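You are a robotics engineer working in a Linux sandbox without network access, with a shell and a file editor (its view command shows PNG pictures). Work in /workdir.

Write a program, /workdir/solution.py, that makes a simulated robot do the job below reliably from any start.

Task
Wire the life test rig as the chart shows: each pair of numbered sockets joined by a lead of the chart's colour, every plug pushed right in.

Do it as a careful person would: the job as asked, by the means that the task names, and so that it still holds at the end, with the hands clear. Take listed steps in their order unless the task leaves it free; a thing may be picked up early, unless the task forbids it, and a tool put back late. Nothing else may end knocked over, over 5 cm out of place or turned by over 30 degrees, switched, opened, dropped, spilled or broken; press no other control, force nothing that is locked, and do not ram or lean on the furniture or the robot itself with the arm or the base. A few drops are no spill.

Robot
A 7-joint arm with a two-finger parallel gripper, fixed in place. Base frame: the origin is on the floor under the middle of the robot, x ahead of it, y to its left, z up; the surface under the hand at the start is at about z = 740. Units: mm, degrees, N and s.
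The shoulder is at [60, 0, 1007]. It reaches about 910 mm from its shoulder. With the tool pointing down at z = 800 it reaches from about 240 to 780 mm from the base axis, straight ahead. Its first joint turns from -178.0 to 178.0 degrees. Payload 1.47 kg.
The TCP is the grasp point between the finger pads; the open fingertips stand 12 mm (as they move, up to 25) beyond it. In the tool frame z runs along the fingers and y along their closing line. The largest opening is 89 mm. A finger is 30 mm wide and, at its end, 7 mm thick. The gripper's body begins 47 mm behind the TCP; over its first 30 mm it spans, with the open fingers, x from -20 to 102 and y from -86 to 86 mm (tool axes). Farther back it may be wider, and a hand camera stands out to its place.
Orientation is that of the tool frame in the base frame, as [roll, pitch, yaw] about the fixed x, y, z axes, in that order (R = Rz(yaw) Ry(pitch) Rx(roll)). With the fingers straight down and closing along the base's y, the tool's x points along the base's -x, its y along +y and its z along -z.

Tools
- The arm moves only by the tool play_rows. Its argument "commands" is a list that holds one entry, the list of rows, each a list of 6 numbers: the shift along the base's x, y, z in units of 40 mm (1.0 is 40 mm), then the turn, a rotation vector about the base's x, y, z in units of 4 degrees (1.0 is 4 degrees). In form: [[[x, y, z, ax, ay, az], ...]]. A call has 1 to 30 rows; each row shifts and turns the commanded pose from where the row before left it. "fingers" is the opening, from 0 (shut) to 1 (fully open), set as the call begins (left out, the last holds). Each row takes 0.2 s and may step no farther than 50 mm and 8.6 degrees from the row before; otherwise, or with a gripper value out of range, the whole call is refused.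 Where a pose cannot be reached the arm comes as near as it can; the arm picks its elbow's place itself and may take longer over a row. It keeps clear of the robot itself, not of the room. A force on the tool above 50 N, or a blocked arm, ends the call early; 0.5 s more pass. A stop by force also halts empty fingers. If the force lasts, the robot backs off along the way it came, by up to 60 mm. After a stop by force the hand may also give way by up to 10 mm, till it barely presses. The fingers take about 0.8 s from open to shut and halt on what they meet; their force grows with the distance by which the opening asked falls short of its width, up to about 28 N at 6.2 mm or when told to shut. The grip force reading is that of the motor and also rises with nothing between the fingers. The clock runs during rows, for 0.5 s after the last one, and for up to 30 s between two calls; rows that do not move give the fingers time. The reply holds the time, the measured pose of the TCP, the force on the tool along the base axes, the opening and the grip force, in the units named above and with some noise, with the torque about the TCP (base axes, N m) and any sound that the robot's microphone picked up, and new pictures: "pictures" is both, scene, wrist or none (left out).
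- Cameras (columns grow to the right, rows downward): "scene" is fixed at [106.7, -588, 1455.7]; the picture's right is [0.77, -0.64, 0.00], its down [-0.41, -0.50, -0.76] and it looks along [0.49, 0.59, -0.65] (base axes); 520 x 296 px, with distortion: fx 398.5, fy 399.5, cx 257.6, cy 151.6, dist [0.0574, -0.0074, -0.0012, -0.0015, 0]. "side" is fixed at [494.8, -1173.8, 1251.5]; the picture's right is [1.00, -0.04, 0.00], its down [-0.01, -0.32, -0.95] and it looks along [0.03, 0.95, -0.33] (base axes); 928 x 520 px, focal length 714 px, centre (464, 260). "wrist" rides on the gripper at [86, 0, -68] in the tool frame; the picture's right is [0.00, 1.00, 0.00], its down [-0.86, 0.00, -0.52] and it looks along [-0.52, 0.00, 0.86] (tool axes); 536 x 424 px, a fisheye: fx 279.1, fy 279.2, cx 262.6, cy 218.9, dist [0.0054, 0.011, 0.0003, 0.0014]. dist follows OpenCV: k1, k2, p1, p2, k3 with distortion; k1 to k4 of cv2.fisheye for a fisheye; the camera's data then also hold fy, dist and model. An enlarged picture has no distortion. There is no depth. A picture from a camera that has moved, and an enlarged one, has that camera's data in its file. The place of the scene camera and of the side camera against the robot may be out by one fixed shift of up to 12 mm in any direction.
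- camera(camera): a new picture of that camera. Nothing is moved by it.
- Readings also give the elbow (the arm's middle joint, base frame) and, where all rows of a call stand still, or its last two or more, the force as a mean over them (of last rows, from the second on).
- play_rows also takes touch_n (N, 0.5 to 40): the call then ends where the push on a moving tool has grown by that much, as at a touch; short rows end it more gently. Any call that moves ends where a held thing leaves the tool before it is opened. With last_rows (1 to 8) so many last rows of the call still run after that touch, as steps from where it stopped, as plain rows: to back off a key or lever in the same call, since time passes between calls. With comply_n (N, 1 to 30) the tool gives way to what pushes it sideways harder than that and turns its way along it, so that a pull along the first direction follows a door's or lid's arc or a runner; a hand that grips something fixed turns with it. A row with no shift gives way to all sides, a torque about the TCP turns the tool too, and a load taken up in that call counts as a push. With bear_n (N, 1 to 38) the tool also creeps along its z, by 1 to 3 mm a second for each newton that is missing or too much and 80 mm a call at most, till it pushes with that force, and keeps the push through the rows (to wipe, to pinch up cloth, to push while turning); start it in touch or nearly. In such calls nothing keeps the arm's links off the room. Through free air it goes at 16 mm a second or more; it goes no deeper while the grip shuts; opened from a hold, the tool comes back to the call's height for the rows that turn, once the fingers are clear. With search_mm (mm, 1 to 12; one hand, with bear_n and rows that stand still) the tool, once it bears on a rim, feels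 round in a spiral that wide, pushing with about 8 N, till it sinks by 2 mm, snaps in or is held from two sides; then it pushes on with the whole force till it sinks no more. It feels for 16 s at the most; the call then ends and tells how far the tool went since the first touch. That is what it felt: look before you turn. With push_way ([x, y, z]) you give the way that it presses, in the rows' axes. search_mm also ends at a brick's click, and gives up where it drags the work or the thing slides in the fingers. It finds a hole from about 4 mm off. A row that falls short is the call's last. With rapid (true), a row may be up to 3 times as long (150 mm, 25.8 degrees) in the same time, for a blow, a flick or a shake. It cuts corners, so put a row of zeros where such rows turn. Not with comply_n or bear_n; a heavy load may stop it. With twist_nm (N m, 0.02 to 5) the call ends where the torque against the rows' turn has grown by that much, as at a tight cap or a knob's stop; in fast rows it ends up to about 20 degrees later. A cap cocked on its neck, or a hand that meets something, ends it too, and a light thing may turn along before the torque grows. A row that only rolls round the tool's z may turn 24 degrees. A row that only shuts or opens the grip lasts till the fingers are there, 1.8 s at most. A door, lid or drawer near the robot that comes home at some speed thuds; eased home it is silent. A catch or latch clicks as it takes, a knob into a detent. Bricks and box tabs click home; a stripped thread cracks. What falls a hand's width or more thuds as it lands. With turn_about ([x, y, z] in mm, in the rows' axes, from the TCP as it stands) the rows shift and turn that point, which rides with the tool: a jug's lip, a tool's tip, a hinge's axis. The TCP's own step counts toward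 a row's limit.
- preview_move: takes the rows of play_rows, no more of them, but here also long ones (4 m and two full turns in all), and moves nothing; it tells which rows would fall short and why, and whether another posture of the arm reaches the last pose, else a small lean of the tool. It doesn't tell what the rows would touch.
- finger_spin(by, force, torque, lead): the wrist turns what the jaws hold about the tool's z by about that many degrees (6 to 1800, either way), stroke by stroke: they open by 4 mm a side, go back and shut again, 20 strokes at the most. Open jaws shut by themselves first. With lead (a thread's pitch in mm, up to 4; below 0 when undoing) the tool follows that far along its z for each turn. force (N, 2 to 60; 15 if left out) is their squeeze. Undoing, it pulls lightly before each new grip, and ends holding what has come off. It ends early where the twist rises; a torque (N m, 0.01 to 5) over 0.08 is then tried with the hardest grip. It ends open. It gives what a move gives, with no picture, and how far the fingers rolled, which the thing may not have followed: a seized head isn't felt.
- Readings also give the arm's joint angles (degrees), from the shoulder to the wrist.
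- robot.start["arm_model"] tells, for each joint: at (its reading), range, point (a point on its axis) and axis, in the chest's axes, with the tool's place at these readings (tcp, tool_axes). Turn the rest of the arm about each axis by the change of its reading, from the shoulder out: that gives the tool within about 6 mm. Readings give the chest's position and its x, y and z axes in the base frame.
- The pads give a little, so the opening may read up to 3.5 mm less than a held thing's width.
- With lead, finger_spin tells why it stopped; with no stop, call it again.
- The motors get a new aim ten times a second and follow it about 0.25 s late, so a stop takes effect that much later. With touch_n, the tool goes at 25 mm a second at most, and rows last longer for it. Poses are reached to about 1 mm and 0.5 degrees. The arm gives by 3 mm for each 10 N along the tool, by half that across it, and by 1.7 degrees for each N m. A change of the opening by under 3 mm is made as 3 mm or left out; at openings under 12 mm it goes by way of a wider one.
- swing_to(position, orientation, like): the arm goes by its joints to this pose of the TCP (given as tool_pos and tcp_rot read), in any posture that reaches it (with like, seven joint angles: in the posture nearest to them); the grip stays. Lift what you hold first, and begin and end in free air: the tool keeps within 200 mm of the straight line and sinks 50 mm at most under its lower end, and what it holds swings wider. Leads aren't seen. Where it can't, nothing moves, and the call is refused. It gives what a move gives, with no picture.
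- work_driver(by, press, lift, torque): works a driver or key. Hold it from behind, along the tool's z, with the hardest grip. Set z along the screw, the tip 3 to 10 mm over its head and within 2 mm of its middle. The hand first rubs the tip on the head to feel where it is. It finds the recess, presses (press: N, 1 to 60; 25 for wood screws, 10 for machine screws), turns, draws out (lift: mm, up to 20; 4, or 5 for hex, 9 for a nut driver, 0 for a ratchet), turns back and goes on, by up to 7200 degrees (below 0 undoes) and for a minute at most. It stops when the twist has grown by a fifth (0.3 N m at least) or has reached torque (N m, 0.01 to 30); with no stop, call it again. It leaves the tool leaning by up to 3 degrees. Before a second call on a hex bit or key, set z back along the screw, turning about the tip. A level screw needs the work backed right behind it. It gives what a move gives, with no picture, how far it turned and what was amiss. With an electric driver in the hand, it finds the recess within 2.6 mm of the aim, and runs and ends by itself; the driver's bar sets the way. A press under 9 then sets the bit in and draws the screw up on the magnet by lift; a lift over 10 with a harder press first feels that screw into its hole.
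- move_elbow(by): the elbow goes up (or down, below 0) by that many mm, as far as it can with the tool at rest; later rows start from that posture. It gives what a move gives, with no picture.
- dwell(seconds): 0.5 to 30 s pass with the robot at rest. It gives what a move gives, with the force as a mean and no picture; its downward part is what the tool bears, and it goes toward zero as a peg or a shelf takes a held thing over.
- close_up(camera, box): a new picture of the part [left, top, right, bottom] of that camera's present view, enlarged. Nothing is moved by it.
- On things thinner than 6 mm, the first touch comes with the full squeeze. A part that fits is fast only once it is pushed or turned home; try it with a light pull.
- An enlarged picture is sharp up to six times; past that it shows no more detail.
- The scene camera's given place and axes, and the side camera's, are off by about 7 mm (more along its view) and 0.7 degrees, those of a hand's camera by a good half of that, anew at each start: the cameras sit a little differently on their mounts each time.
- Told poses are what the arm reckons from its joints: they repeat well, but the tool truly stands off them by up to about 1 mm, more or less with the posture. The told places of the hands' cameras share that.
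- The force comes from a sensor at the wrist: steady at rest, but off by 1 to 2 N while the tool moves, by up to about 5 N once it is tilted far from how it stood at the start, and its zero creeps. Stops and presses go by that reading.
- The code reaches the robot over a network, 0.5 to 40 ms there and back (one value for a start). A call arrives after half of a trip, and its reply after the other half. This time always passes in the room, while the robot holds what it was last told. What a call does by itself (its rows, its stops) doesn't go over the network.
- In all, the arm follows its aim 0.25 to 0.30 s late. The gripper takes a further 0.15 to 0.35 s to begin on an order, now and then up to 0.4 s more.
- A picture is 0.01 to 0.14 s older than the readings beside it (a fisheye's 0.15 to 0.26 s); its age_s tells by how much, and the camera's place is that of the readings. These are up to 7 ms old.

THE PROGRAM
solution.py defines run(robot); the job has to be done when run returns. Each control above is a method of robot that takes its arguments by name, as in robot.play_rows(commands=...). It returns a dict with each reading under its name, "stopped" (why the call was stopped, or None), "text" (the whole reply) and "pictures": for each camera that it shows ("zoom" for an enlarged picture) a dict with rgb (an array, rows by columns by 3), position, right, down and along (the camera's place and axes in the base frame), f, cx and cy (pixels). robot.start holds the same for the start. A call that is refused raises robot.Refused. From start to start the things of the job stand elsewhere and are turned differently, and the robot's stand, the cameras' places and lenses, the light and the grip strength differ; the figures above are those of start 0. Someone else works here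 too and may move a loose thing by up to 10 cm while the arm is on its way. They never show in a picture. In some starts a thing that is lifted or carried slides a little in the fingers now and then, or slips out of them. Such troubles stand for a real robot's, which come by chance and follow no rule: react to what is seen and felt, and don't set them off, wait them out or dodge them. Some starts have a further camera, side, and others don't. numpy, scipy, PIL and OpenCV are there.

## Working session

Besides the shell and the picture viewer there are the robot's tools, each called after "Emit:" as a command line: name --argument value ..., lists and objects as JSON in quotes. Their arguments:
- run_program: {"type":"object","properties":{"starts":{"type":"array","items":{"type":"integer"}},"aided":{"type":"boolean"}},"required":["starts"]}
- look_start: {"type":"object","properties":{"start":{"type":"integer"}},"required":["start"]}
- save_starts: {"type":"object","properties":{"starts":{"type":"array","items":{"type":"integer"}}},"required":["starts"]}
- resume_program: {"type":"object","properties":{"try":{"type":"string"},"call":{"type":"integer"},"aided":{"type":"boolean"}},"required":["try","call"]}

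Start 0 reads:
time_s: 0.0
tool_pos: [462.0, -20.5, 1012.2]
tcp_rot: [180.0, 0.1, 179.9]
ft_force: [0.0, 0.0, 0.0]
wrist_torque: [0.0, 0.0, 0.0]
width: 88.9
grip_force: 0.0
joint angles: [68.1, -32.1, -58.3, 123.0, -27.7, 76.8, -158.9]
elbow: [51.9, -138.9, 1270.0]
chest position: [-0.0, 0.2, 1007.0]
chest axes: [[1.0, -0.0004, 0.0], [0.0004, 1.0, 0.0], [0.0, 0.0, 1.0]]
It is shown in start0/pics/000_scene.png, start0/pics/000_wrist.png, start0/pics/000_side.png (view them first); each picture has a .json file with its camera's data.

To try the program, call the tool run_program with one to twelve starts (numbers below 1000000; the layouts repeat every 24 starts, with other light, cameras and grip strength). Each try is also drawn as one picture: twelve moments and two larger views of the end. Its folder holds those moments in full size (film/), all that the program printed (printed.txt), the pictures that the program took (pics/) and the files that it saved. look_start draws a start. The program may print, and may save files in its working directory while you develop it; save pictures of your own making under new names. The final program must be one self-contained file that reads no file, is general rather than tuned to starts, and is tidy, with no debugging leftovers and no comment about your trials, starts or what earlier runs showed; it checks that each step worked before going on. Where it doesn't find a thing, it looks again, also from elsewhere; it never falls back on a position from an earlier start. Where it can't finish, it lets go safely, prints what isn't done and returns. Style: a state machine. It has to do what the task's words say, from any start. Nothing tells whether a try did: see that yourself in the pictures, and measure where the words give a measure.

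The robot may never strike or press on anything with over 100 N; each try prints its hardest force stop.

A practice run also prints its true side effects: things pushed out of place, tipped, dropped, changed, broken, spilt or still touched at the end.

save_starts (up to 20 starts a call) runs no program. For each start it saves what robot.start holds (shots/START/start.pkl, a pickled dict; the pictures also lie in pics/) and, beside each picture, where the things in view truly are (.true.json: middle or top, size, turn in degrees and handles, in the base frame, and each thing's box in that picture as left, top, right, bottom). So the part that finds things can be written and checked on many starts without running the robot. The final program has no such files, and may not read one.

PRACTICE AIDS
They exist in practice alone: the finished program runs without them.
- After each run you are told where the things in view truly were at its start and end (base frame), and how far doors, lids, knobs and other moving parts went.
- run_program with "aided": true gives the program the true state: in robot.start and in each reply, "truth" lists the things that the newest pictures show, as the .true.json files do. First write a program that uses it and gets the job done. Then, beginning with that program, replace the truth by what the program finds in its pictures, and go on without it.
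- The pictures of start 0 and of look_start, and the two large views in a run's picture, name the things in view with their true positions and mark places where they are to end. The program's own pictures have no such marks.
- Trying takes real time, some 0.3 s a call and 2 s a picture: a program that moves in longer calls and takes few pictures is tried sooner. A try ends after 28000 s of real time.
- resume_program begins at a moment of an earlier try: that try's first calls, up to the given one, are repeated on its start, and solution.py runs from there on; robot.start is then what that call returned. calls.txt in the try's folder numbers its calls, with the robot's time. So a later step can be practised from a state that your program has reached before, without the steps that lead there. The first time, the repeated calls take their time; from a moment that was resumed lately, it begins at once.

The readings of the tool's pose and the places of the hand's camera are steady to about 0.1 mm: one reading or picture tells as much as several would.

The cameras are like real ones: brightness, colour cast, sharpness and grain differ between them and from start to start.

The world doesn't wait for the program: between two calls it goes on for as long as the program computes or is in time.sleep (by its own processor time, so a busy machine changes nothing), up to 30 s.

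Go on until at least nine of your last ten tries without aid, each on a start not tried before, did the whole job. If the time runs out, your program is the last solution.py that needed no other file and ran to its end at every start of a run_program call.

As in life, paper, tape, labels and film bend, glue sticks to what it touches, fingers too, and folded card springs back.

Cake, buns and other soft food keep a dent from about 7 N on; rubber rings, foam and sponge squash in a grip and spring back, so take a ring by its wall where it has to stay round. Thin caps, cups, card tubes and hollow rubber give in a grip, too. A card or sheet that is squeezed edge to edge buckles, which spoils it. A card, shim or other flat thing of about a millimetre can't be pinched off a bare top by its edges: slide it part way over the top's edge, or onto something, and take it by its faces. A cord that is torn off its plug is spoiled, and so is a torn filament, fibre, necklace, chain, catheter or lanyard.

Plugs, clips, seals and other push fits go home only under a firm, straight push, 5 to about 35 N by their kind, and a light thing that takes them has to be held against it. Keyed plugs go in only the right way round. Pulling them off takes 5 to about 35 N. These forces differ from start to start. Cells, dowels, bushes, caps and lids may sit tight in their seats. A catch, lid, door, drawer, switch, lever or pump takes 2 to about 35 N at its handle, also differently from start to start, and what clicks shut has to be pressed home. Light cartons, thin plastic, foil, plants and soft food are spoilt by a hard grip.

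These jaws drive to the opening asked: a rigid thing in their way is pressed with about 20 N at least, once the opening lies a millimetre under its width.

```bash
cd /workdir; ls -laR . | head -50; cat start0/pics/*.json; nproc; free -g; python3 -c "import cv2, scipy, numpy, sys; print(cv2.__version__, scipy.__version__, numpy.__version__, sys.version)"
```

```text
.:
total 16
drwxr-xr-x  4 agent agent 4096 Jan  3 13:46 .
drwxr-xr-x 22 root  root  4096 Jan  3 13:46 ..
drwxr-xr-x  2 agent agent 4096 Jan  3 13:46 pics
drwxr-xr-x  3 agent agent 4096 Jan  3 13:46 start0

./pics:
total 8
drwxr-xr-x 2 agent agent 4096 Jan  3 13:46 .
drwxr-xr-x 4 agent agent 4096 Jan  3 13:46 ..

./start0:
total 12
drwxr-xr-x 3 agent agent 4096 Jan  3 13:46 .
drwxr-xr-x 4 agent agent 4096 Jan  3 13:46 ..
drwxr-xr-x 2 agent agent 4096 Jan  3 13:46 pics

./start0/pics:
total 1136
drwxr-xr-x 2 agent agent   4096 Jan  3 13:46 .
drwxr-xr-x 3 agent agent   4096 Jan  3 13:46 ..
-rw-r--r-- 1 agent agent    277 Jan  1  1970 000_scene.json
-rw-r--r-- 1 agent agent 247322 Jan  1  1970 000_scene.png
-rw-r--r-- 1 agent agent    196 Jan  1  1970 000_side.json
-rw-r--r-- 1 agent agent 556745 Jan  1  1970 000_side.png
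-rw-r--r-- 1 agent agent    267 Jan  1  1970 000_wrist.json
-rw-r--r-- 1 agent agent 334386 Jan  1  1970 000_wrist.png
{"position": [106.7, -588.0, 1455.7], "right": [0.7672, -0.6414, 0.0], "down": [-0.4149, -0.4962, -0.7626], "along": [0.4892, 0.5851, -0.6468], "f": 398.5, "cx": 257.6, "cy": 151.6, "fy": 399.5, "dist": [0.0574, -0.0074, -0.0012, -0.0015, 0], "model": "radial", "age_s": 0.072}{"position": [494.8, -1173.8, 1251.5], "right": [0.9994, -0.0359, 0.0], "down": [-0.0117, -0.3248, -0.9457], "along": [0.0339, 0.9451, -0.325], "f": 714.3, "cx": 464.0, "cy": 260.0, "age_s": 0.07}{"position": [375.1, -20.3, 1079.9], "right": [0.001, 1.0, 0.0002], "down": [0.8546, -0.0009, 0.5192], "along": [0.5192, -0.0004, -0.8546], "f": 279.1, "cx": 262.6, "cy": 218.9, "fy": 279.2, "dist": [0.0054, 0.011, 0.0003, 0.0014], "model": "fisheye", "age_s": 0.162}2
               total        used        free      shared  buff/cache   available
Mem:               3           0           3           0           0           3
Swap:              0           0           0
4.12.0 1.16.1 2.3.5 3.13.15 (main, Aug  5 2026, 12:25:43) [GCC 15.3.0]
```

View /workdir/start0/pics/000_scene.png

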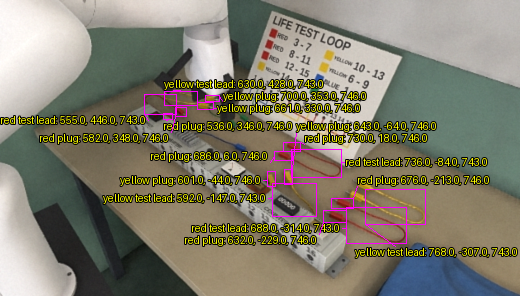

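View /workdir/start0/pics/000_wrist.png

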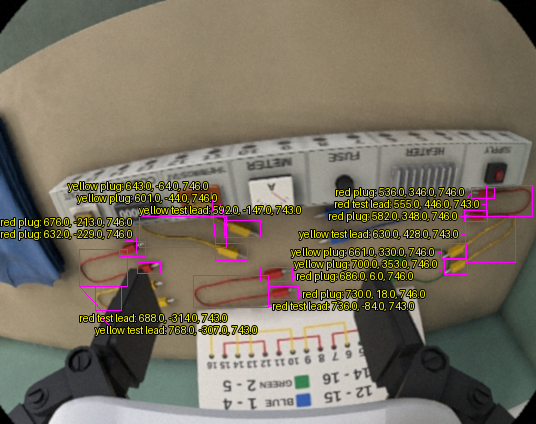

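View /workdir/start0/pics/000_side.png

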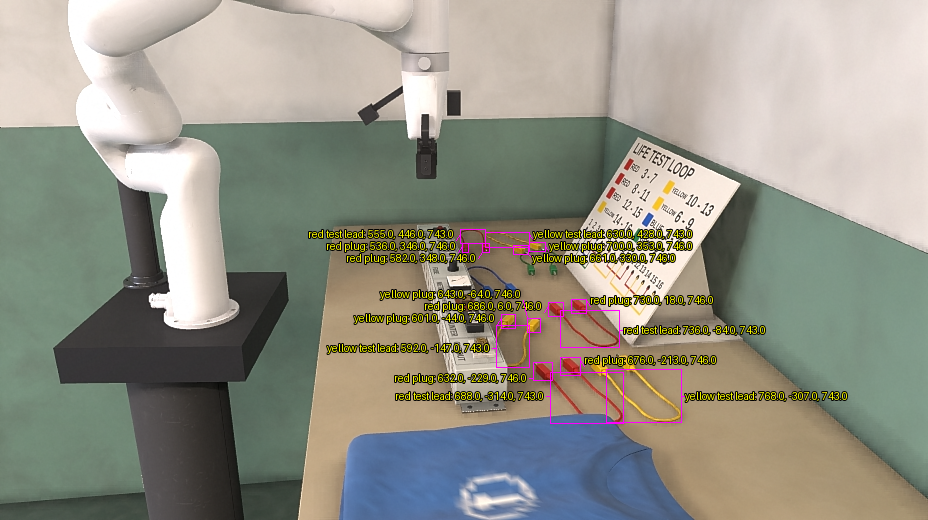

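Emit:
save_starts --starts '[0,1,2,3,4,5,6,7,8,9,10,11]'

```text
shots/0: start.pkl, pics/000_scene.true.json, pics/000_wrist.true.json, pics/000_side.true.json
shots/1: start.pkl, pics/000_scene.true.json, pics/000_wrist.true.json, pics/000_side.true.json
shots/2: start.pkl, pics/000_scene.true.json, pics/000_wrist.true.json, pics/000_side.true.json
shots/3: start.pkl, pics/000_scene.true.json, pics/000_wrist.true.json, pics/000_side.true.json
shots/4: start.pkl, pics/000_scene.true.json, pics/000_wrist.true.json, pics/000_side.true.json
shots/5: start.pkl, pics/000_scene.true.json, pics/000_wrist.true.json, pics/000_side.true.json
shots/6: start.pkl, pics/000_scene.true.json, pics/000_wrist.true.json, pics/000_side.true.json
shots/7: start.pkl, pics/000_scene.true.json, pics/000_wrist.true.json, pics/000_side.true.json
shots/8: start.pkl, pics/000_scene.true.json, pics/000_wrist.true.json, pics/000_side.true.json
shots/9: start.pkl, pics/000_scene.true.json, pics/000_wrist.true.json, pics/000_side.true.json
shots/10: start.pkl, pics/000_scene.true.json, pics/000_wrist.true.json, pics/000_side.true.json
shots/11: start.pkl, pics/000_scene.true.json, pics/000_wrist.true.json, pics/000_side.true.json
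```

```bash
cd /workdir; ls -R shots/0 shots/1; cat shots/0/pics/000_wrist.true.json; echo; python3 -c "
import pickle
d=pickle.load(open('shots/0/start.pkl','rb'))
for k,v in d.items():
    if k=='pictures':
        for c,p in v.items(): print(c,{a:(b if a!='rgb' else b.shape) for a,b in p.items()})
    else: print(k,v)
"
```

```text
shots/0:
pics
start.pkl

shots/0/pics:
000_scene.json
000_scene.png
000_scene.true.json
000_side.json
000_side.png
000_side.true.json
000_wrist.json
000_wrist.png
000_wrist.true.json

shots/1:
pics
start.pkl

shots/1/pics:
000_scene.json
000_scene.png
000_scene.true.json
000_side.json
000_side.png
000_side.true.json
000_wrist.json
000_wrist.png
000_wrist.true.json
{"time_s": 0.0, "things": [{"name": "red test lead", "centre": [555.0, 446.0, 743.0], "corners": [[581.0, 378.0, 746.0], [565.0, 502.0, 742.0], [535.0, 497.0, 742.0], [535.0, 376.0, 746.0]], "top_z": 746.0, "box": [486, 185, 532, 216]}, {"name": "red plug", "centre": [536.0, 346.0, 746.0], "size": [13.0, 13.0, 46.0], "yaw": -178.0, "tilt": 90, "foot_top_z": [740.0, 753.0], "box": [471, 187, 494, 198]}, {"name": "red plug", "centre": [582.0, 348.0, 746.0], "size": [13.0, 13.0, 46.0], "yaw": -178.0, "tilt": 90, "foot_top_z": [740.0, 753.0], "box": [464, 210, 487, 221]}, {"name": "red test lead", "centre": [736.0, -84.0, 743.0], "corners": [[735.0, -140.0, 742.0], [770.0, -128.0, 742.0], [738.0, -10.0, 746.0], [694.0, -23.0, 746.0]], "top_z": 746.0, "box": [193, 275, 268, 307]}, {"name": "red plug", "centre": [686.0, 6.0, 746.0], "size": [13.0, 13.0, 46.0], "yaw": 16.0, "tilt": 90, "foot_top_z": [740.0, 753.0], "box": [260, 267, 292, 281]}, {"name": "red plug", "centre": [730.0, 18.0, 746.0], "size": [13.0, 13.0, 46.0], "yaw": 16.0, "tilt": 90, "foot_top_z": [740.0, 753.0], "box":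 [268, 286, 298, 299]}, {"name": "red test lead", "centre": [688.0, -314.0, 743.0], "corners": [[689.0, -368.0, 742.0], [721.0, -359.0, 742.0], [686.0, -241.0, 746.0], [643.0, -257.0, 746.0]], "top_z": 746.0, "box": [79, 249, 127, 286]}, {"name": "red plug", "centre": [632.0, -229.0, 746.0], "size": [13.0, 13.0, 46.0], "yaw": 20.0, "tilt": 90, "foot_top_z": [740.0, 753.0], "box": [119, 241, 145, 256]}, {"name": "red plug", "centre": [676.0, -213.0, 746.0], "size": [13.0, 13.0, 46.0], "yaw": 20.0, "tilt": 90, "foot_top_z": [740.0, 753.0], "box": [137, 262, 160, 273]}, {"name": "yellow test lead", "centre": [630.0, 428.0, 743.0], "corners": [[645.0, 356.0, 746.0], [685.0, 379.0, 746.0], [617.0, 483.0, 742.0], [589.0, 471.0, 742.0]], "top_z": 746.0, "box": [465, 216, 515, 262]}, {"name": "yellow plug", "centre": [661.0, 330.0, 746.0], "size": [13.0, 13.0, 46.0], "yaw": -150.0, "tilt": 90, "foot_top_z": [740.0, 753.0], "box": [441, 243, 466, 258]}, {"name": "yellow plug", "centre": [700.0, 353.0, 746.0], "size": [13.0, 13.0, 46.0], "yaw": -150.0, "tilt": 90, "foot_top_z": [740.0, 753.0], "box": [444, 259, 467, 274]}, {"name": "yellow test lead", "centre": [592.0, -147.0, 743.0], "corners": [[598.0, -205.0, 742.0], [629.0, -91.0, 746.0], [588.0, -71.0, 746.0], [567.0, -193.0, 742.0]], "top_z": 746.0, "box": [139, 216, 226, 247]}, {"name": "yellow plug", "centre": [601.0, -44.0, 746.0], "size": [13.0, 13.0, 46.0], "yaw": -26.0, "tilt": 90, "foot_top_z": [740.0, 753.0], "box": [224, 220, 260, 237]}, {"name": "yellow plug", "centre": [643.0, -64.0, 746.0], "size": [13.0, 13.0, 46.0], "yaw": -26.0, "tilt": 90, "foot_top_z": [740.0, 753.0], "box": [215, 243, 247, 260]}, {"name": "yellow test lead", "centre": [768.0, -307.0, 743.0], "corners": [[767.0, -363.0, 742.0], [803.0, -352.0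, 742.0], [771.0, -234.0, 746.0], [726.0, -247.0, 746.0]], "top_z": 746.0, "box": [95, 286, 121, 310]}]}
stopped None
text time_s: 0.0
tool_pos: [462.0, -20.5, 1012.2]
tcp_rot: [180.0, 0.1, 179.9]
ft_force: [0.0, 0.0, 0.0]
wrist_torque: [0.0, 0.0, 0.0]
width: 88.9
grip_force: 0.0
joint angles: [68.1, -32.1, -58.3, 123.0, -27.7, 76.8, -158.9]
elbow: [51.9, -138.9, 1270.0]
chest position: [-0.0, 0.2, 1007.0]
chest axes: [[1.0, -0.0004, 0.0], [0.0004, 1.0, 0.0], [0.0, 0.0, 1.0]]
time_s 0.0
tool_pos [462.0, -20.5, 1012.2]
tcp_rot [180.0, 0.1, 179.9]
ft_force [0.0, 0.0, 0.0]
wrist_torque [0.0, 0.0, 0.0]
width 88.9
grip_force 0.0
joint angles [68.1, -32.1, -58.3, 123.0, -27.7, 76.8, -158.9]
elbow [51.9, -138.9, 1270.0]
chest position [-0.0, 0.2, 1007.0]
chest axes [[1.0, -0.0004, 0.0], [0.0004, 1.0, 0.0], [0.0, 0.0, 1.0]]
scene {'position': array([ 106.7, -588. , 1455.7]), 'right': array([ 0.7672, -0.6414,  0.    ]), 'down': array([-0.4149, -0.4962, -0.7626]), 'along': array([ 0.4892,  0.5851, -0.6468]), 'f': 398.5, 'cx': 257.6, 'cy': 151.6, 'fy': 399.5, 'dist': array([ 0.0574, -0.0074, -0.0012, -0.0015,  0.    ]), 'model': 'radial', 'age_s': 0.072, 'rgb': (296, 520, 3)}
wrist {'position': array([ 375.1,  -20.3, 1079.9]), 'right': array([1.e-03, 1.e+00, 2.e-04]), 'down': array([ 0.8546, -0.0009,  0.5192]), 'along': array([ 5.192e-01, -4.000e-04, -8.546e-01]), 'f': 279.1, 'cx': 262.6, 'cy': 218.9, 'fy': 279.2, 'dist': array([0.0054, 0.011 , 0.0003, 0.0014]), 'model': 'fisheye', 'age_s': 0.162, 'rgb': (424, 536, 3)}
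side {'position': array([  494.8, -1173.8,  1251.5]), 'right': array([ 0.9994, -0.0359,  0.    ]), 'down': array([-0.0117, -0.3248, -0.9457]), 'along': array([ 0.0339,  0.9451, -0.325 ]), 'f': 714.3, 'cx': 464.0, 'cy': 260.0, 'age_s': 0.07, 'rgb': (520, 928, 3)}
arm_model {'at': [68.14, -32.06, -58.27, 122.96, -27.66, 76.85, -158.86], 'range': [[-175.0, 175.0], [-116.0, 118.0], [-175.0, 175.0], [-3.0, 181.0], [-175.0, 175.0], [-95.0, 178.0], [-175.0, 175.0]], 'point': [[60.0, 0.0, 0.0], [60.0, 0.0, 0.0], [2.1, -144.4, 248.3], [52.2, -139.3, 263.0], [391.0, -47.6, 252.2], [391.0, -47.6, 252.2], [462.1, -20.4, 155.2]], 'axis': [[0.0, 0.0, 1.0], [-0.9281, 0.3724, 0.0], [-0.1977, -0.4927, 0.8475], [-0.2196, 0.8648, 0.4515], [0.9091, 0.3493, -0.2268], [-0.3588, 0.9334, -0.0007], [0.0009, -0.0004, -1.0]], 'slides': [False, False, False, False, False, False, False], 'tcp': [462.2, -20.4, 5.4], 'tool_axes': [[-1.0, 0.0019, -0.0009], [0.0019, 1.0, -0.0004], [0.0009, -0.0004, -1.0]]}
```

Emit:
save_starts --starts '[12,13,14,15,16,17,18,19,20,21,22,23]'

```text
shots/12: start.pkl, pics/000_scene.true.json, pics/000_wrist.true.json, pics/000_side.true.json
shots/13: start.pkl, pics/000_scene.true.json, pics/000_wrist.true.json, pics/000_side.true.json
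shots/14: start.pkl, pics/000_scene.true.json, pics/000_wrist.true.json, pics/000_side.true.json
shots/15: start.pkl, pics/000_scene.true.json, pics/000_wrist.true.json, pics/000_side.true.json
shots/16: start.pkl, pics/000_scene.true.json, pics/000_wrist.true.json, pics/000_side.true.json
shots/17: start.pkl, pics/000_scene.true.json, pics/000_wrist.true.json, pics/000_side.true.json
shots/18: start.pkl, pics/000_scene.true.json, pics/000_wrist.true.json, pics/000_side.true.json
shots/19: start.pkl, pics/000_scene.true.json, pics/000_wrist.true.json, pics/000_side.true.json
shots/20: start.pkl, pics/000_scene.true.json, pics/000_wrist.true.json, pics/000_side.true.json
shots/21: start.pkl, pics/000_scene.true.json, pics/000_wrist.true.json, pics/000_side.true.json
shots/22: start.pkl, pics/000_scene.true.json, pics/000_wrist.true.json, pics/000_side.true.json
shots/23: start.pkl, pics/000_scene.true.json, pics/000_wrist.true.json, pics/000_side.true.json
```

```bash
cd /workdir; mkdir -p dev; cat > dev/mont.py <<'E'
import pickle, numpy as np, cv2, sys
for cam,sc,cols,n in (('wrist',1,3,9),('scene',1,3,12),('side',0.7,3,12)):
    ims=[]
    for s in range(24):
        d=pickle.load(open(f'shots/{s}/start.pkl','rb'))
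        p=d['pictures'].get(cam)
        if p is None: print(s,'no',cam); continue
        im=cv2.resize(p['rgb'][:,:,::-1],None,fx=sc,fy=sc).copy()
        cv2.putText(im,str(s),(5,25),0,0.9,(0,0,255),2)
        ims.append(im)
        if cam=='wrist': print(s,d['tool_pos'],d['tcp_rot'],d['joint angles'],p['rgb'].shape,p['f'],d['chest position'],d['arm_model']['point'][0])
    h=max(i.shape[0] for i in ims); w=max(i.shape[1] for i in ims)
    for k in range(0,len(ims),n):
        g=ims[k:k+n]
        M=np.zeros((h*((len(g)+cols-1)//cols),w*cols,3),np.uint8)
        for i,im in enumerate(g): M[(i//cols)*h:(i//cols)*h+im.shape[0],(i%cols)*w:(i%cols)*w+im.shape[1]]=im
        cv2.imwrite(f'dev/m_{cam}_{k//n}.png',M)
E
python3 dev/mont.py
```

```text
0 [462.0, -20.5, 1012.2] [180.0, 0.1, 179.9] [68.1, -32.1, -58.3, 123.0, -27.7, 76.8, -158.9] (424, 536, 3) 279.1 [-0.0, 0.2, 1007.0] [60.0, 0.0, 0.0]
1 [291.6, 446.5, 1097.0] [180.0, 0.0, -179.7] [61.4, 5.3, 1.2, 89.3, -0.1, 85.4, -117.6] (424, 536, 3) 279.1 [0.1, 0.2, 1007.0] [60.0, 0.0, 0.0]
2 [376.1, -110.4, 1089.0] [180.0, 0.0, 180.0] [-84.9, -44.3, 42.6, 121.1, 28.3, 94.0, 130.5] (424, 536, 3) 279.1 [0.1, -0.1, 1007.1] [60.0, 0.0, 0.0]
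3 [351.8, 401.5, 1108.3] [180.0, 0.0, -180.0] [53.5, 4.3, 0.6, 88.6, -0.1, 87.1, -126.0] (424, 536, 3) 279.1 [-0.2, -0.1, 1006.8] [60.0, 0.0, 0.0]
4 [491.1, -24.3, 1035.9] [-179.9, 0.0, -180.0] [84.0, -37.8, -67.2, 113.2, -34.6, 84.7, -154.3] (424, 536, 3) 279.1 [0.1, 0.1, 1007.1] [60.0, 0.0, 0.0]
5 [423.6, 326.0, 1048.6] [180.0, 0.1, 179.9] [40.1, 1.6, 1.8, 101.6, -0.1, 76.7, -138.0] (424, 536, 3) 279.1 [-0.0, 0.2, 1007.0] [60.0, 0.0, 0.0]
6 [411.0, -213.3, 1025.7] [-180.0, 0.0, -180.0] [-40.2, -13.2, 8.1, 121.0, 1.9, 72.1, 147.0] (424, 536, 3) 279.1 [-0.0, 0.1, 1007.1] [60.0, 0.0, 0.0]
7 [380.8, 1.8, 1085.1] [-180.0, 0.0, 180.0] [75.5, -54.3, -43.9, 122.7, -34.9, 100.1, -140.8] (424, 536, 3) 279.1 [0.1, -0.0, 1006.9] [60.0, 0.0, 0.0]
8 [379.1, 368.5, 1076.0] [180.0, 0.0, 180.0] [49.2, 1.7, -0.1, 97.1, 0.0, 81.2, -130.9] (424, 536, 3) 279.1 [0.0, 0.2, 1007.0] [60.0, 0.0, 0.0]
9 [363.6, 145.0, 1009.8] [180.0, 0.0, 179.9] [66.2, -33.8, -32.9, 135.2, -18.2, 74.8, -137.1] (424, 536, 3) 279.1 [0.0, 0.0, 1007.0] [60.0, 0.0, 0.0]
10 [297.8, 307.5, 1039.1] [180.0, -0.1, 179.9] [51.3, -17.4, 0.8, 122.8, 0.3, 74.7, -127.9] (424, 536, 3) 279.1 [0.1, -0.1, 1006.9] [60.0, 0.0, 0.0]
11 [373.3, -240.4, 1112.3] [-180.0, 0.0, 179.9] [-36.6, -15.5, -0.8, 109.1, -0.2, 86.4, 142.8] (424, 536, 3) 279.1 [-0.0, 0.1, 1006.9] [60.0, 0.0, 0.0]
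12 [356.7, -25.1, 1111.7] [-179.9, 0.0, -179.9] [72.8, -57.7, -39.7, 120.4, -34.4, 106.9, -142.4] (424, 536, 3) 279.1 [0.0, -0.0, 1007.0] [60.0, 0.0, 0.0]
13 [346.2, 404.9, 1084.8] [-180.0, 0.0, -180.0] [52.4, 3.5, 2.5, 93.5, -0.2, 83.0, -125.1] (424, 536, 3) 279.1 [-0.1, 0.1, 1007.0] [60.0, 0.0, 0.0]
14 [347.2, 126.7, 1059.7] [-180.0, 0.0, 180.0] [63.8, -38.3, -28.6, 130.4, -17.3, 84.6, -137.7] (424, 536, 3) 279.1 [0.0, -0.1, 1007.0] [60.0, 0.0, 0.0]
15 [389.4, -49.1, 1058.6] [179.9, 0.1, -179.9] [65.2, -52.7, -46.9, 125.8, -35.6, 94.8, -151.3] (424, 536, 3) 279.1 [-0.1, 0.0, 1006.8] [60.0, 0.0, 0.0]
16 [251.8, -363.7, 1015.9] [-180.0, 0.0, 180.0] [-61.7, -12.8, -0.5, 122.3, -0.1, 70.5, 117.9] (424, 536, 3) 279.1 [-0.0, 0.1, 1007.0] [60.0, 0.0, 0.0]
17 [384.6, -195.1, 1086.9] [180.0, 0.0, 180.0] [-38.1, -19.3, 5.8, 116.6, 2.0, 82.7, 147.1] (424, 536, 3) 279.1 [-0.1, 0.0, 1007.1] [60.0, 0.0, 0.0]
18 [349.6, 400.8, 1100.1] [180.0, 0.0, 180.0] [51.3, 3.7, 3.0, 90.8, -0.2, 85.6, -125.7] (424, 536, 3) 279.1 [-0.1, -0.0, 1007.0] [60.0, 0.0, 0.0]
19 [454.3, -50.9, 1079.8] [180.0, 0.0, 179.9] [76.7, -43.5, -57.3, 112.1, -35.5, 94.1, -154.7] (424, 536, 3) 279.1 [-0.1, -0.0, 1007.0] [60.0, 0.0, 0.0]
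20 [388.4, 51.5, 1061.5] [-180.0, -0.1, -180.0] [76.0, -47.5, -44.6, 126.0, -31.1, 91.7, -138.6] (424, 536, 3) 279.1 [0.2, 0.3, 1007.0] [60.0, 0.0, 0.0]
21 [363.6, 123.2, 1114.8] [180.0, 0.0, -180.0] [70.0, -35.7, -32.1, 118.3, -18.1, 93.0, -137.9] (424, 536, 3) 279.1 [0.0, 0.2, 1007.4] [60.0, 0.0, 0.0]
22 [449.8, 108.5, 1026.5] [-180.0, 0.0, -180.0] [57.4, -18.3, -36.7, 121.7, -11.2, 73.4, -154.6] (424, 536, 3) 279.1 [-0.0, -0.1, 1007.1] [60.0, 0.0, 0.0]
23 [221.1, -318.1, 1010.1] [179.9, 0.0, 179.9] [-63.3, -23.4, 0.2, 132.6, 0.1, 70.8, 116.9] (424, 536, 3) 279.1 [-0.2, 0.1, 1007.0] [60.0, 0.0, 0.0]
```

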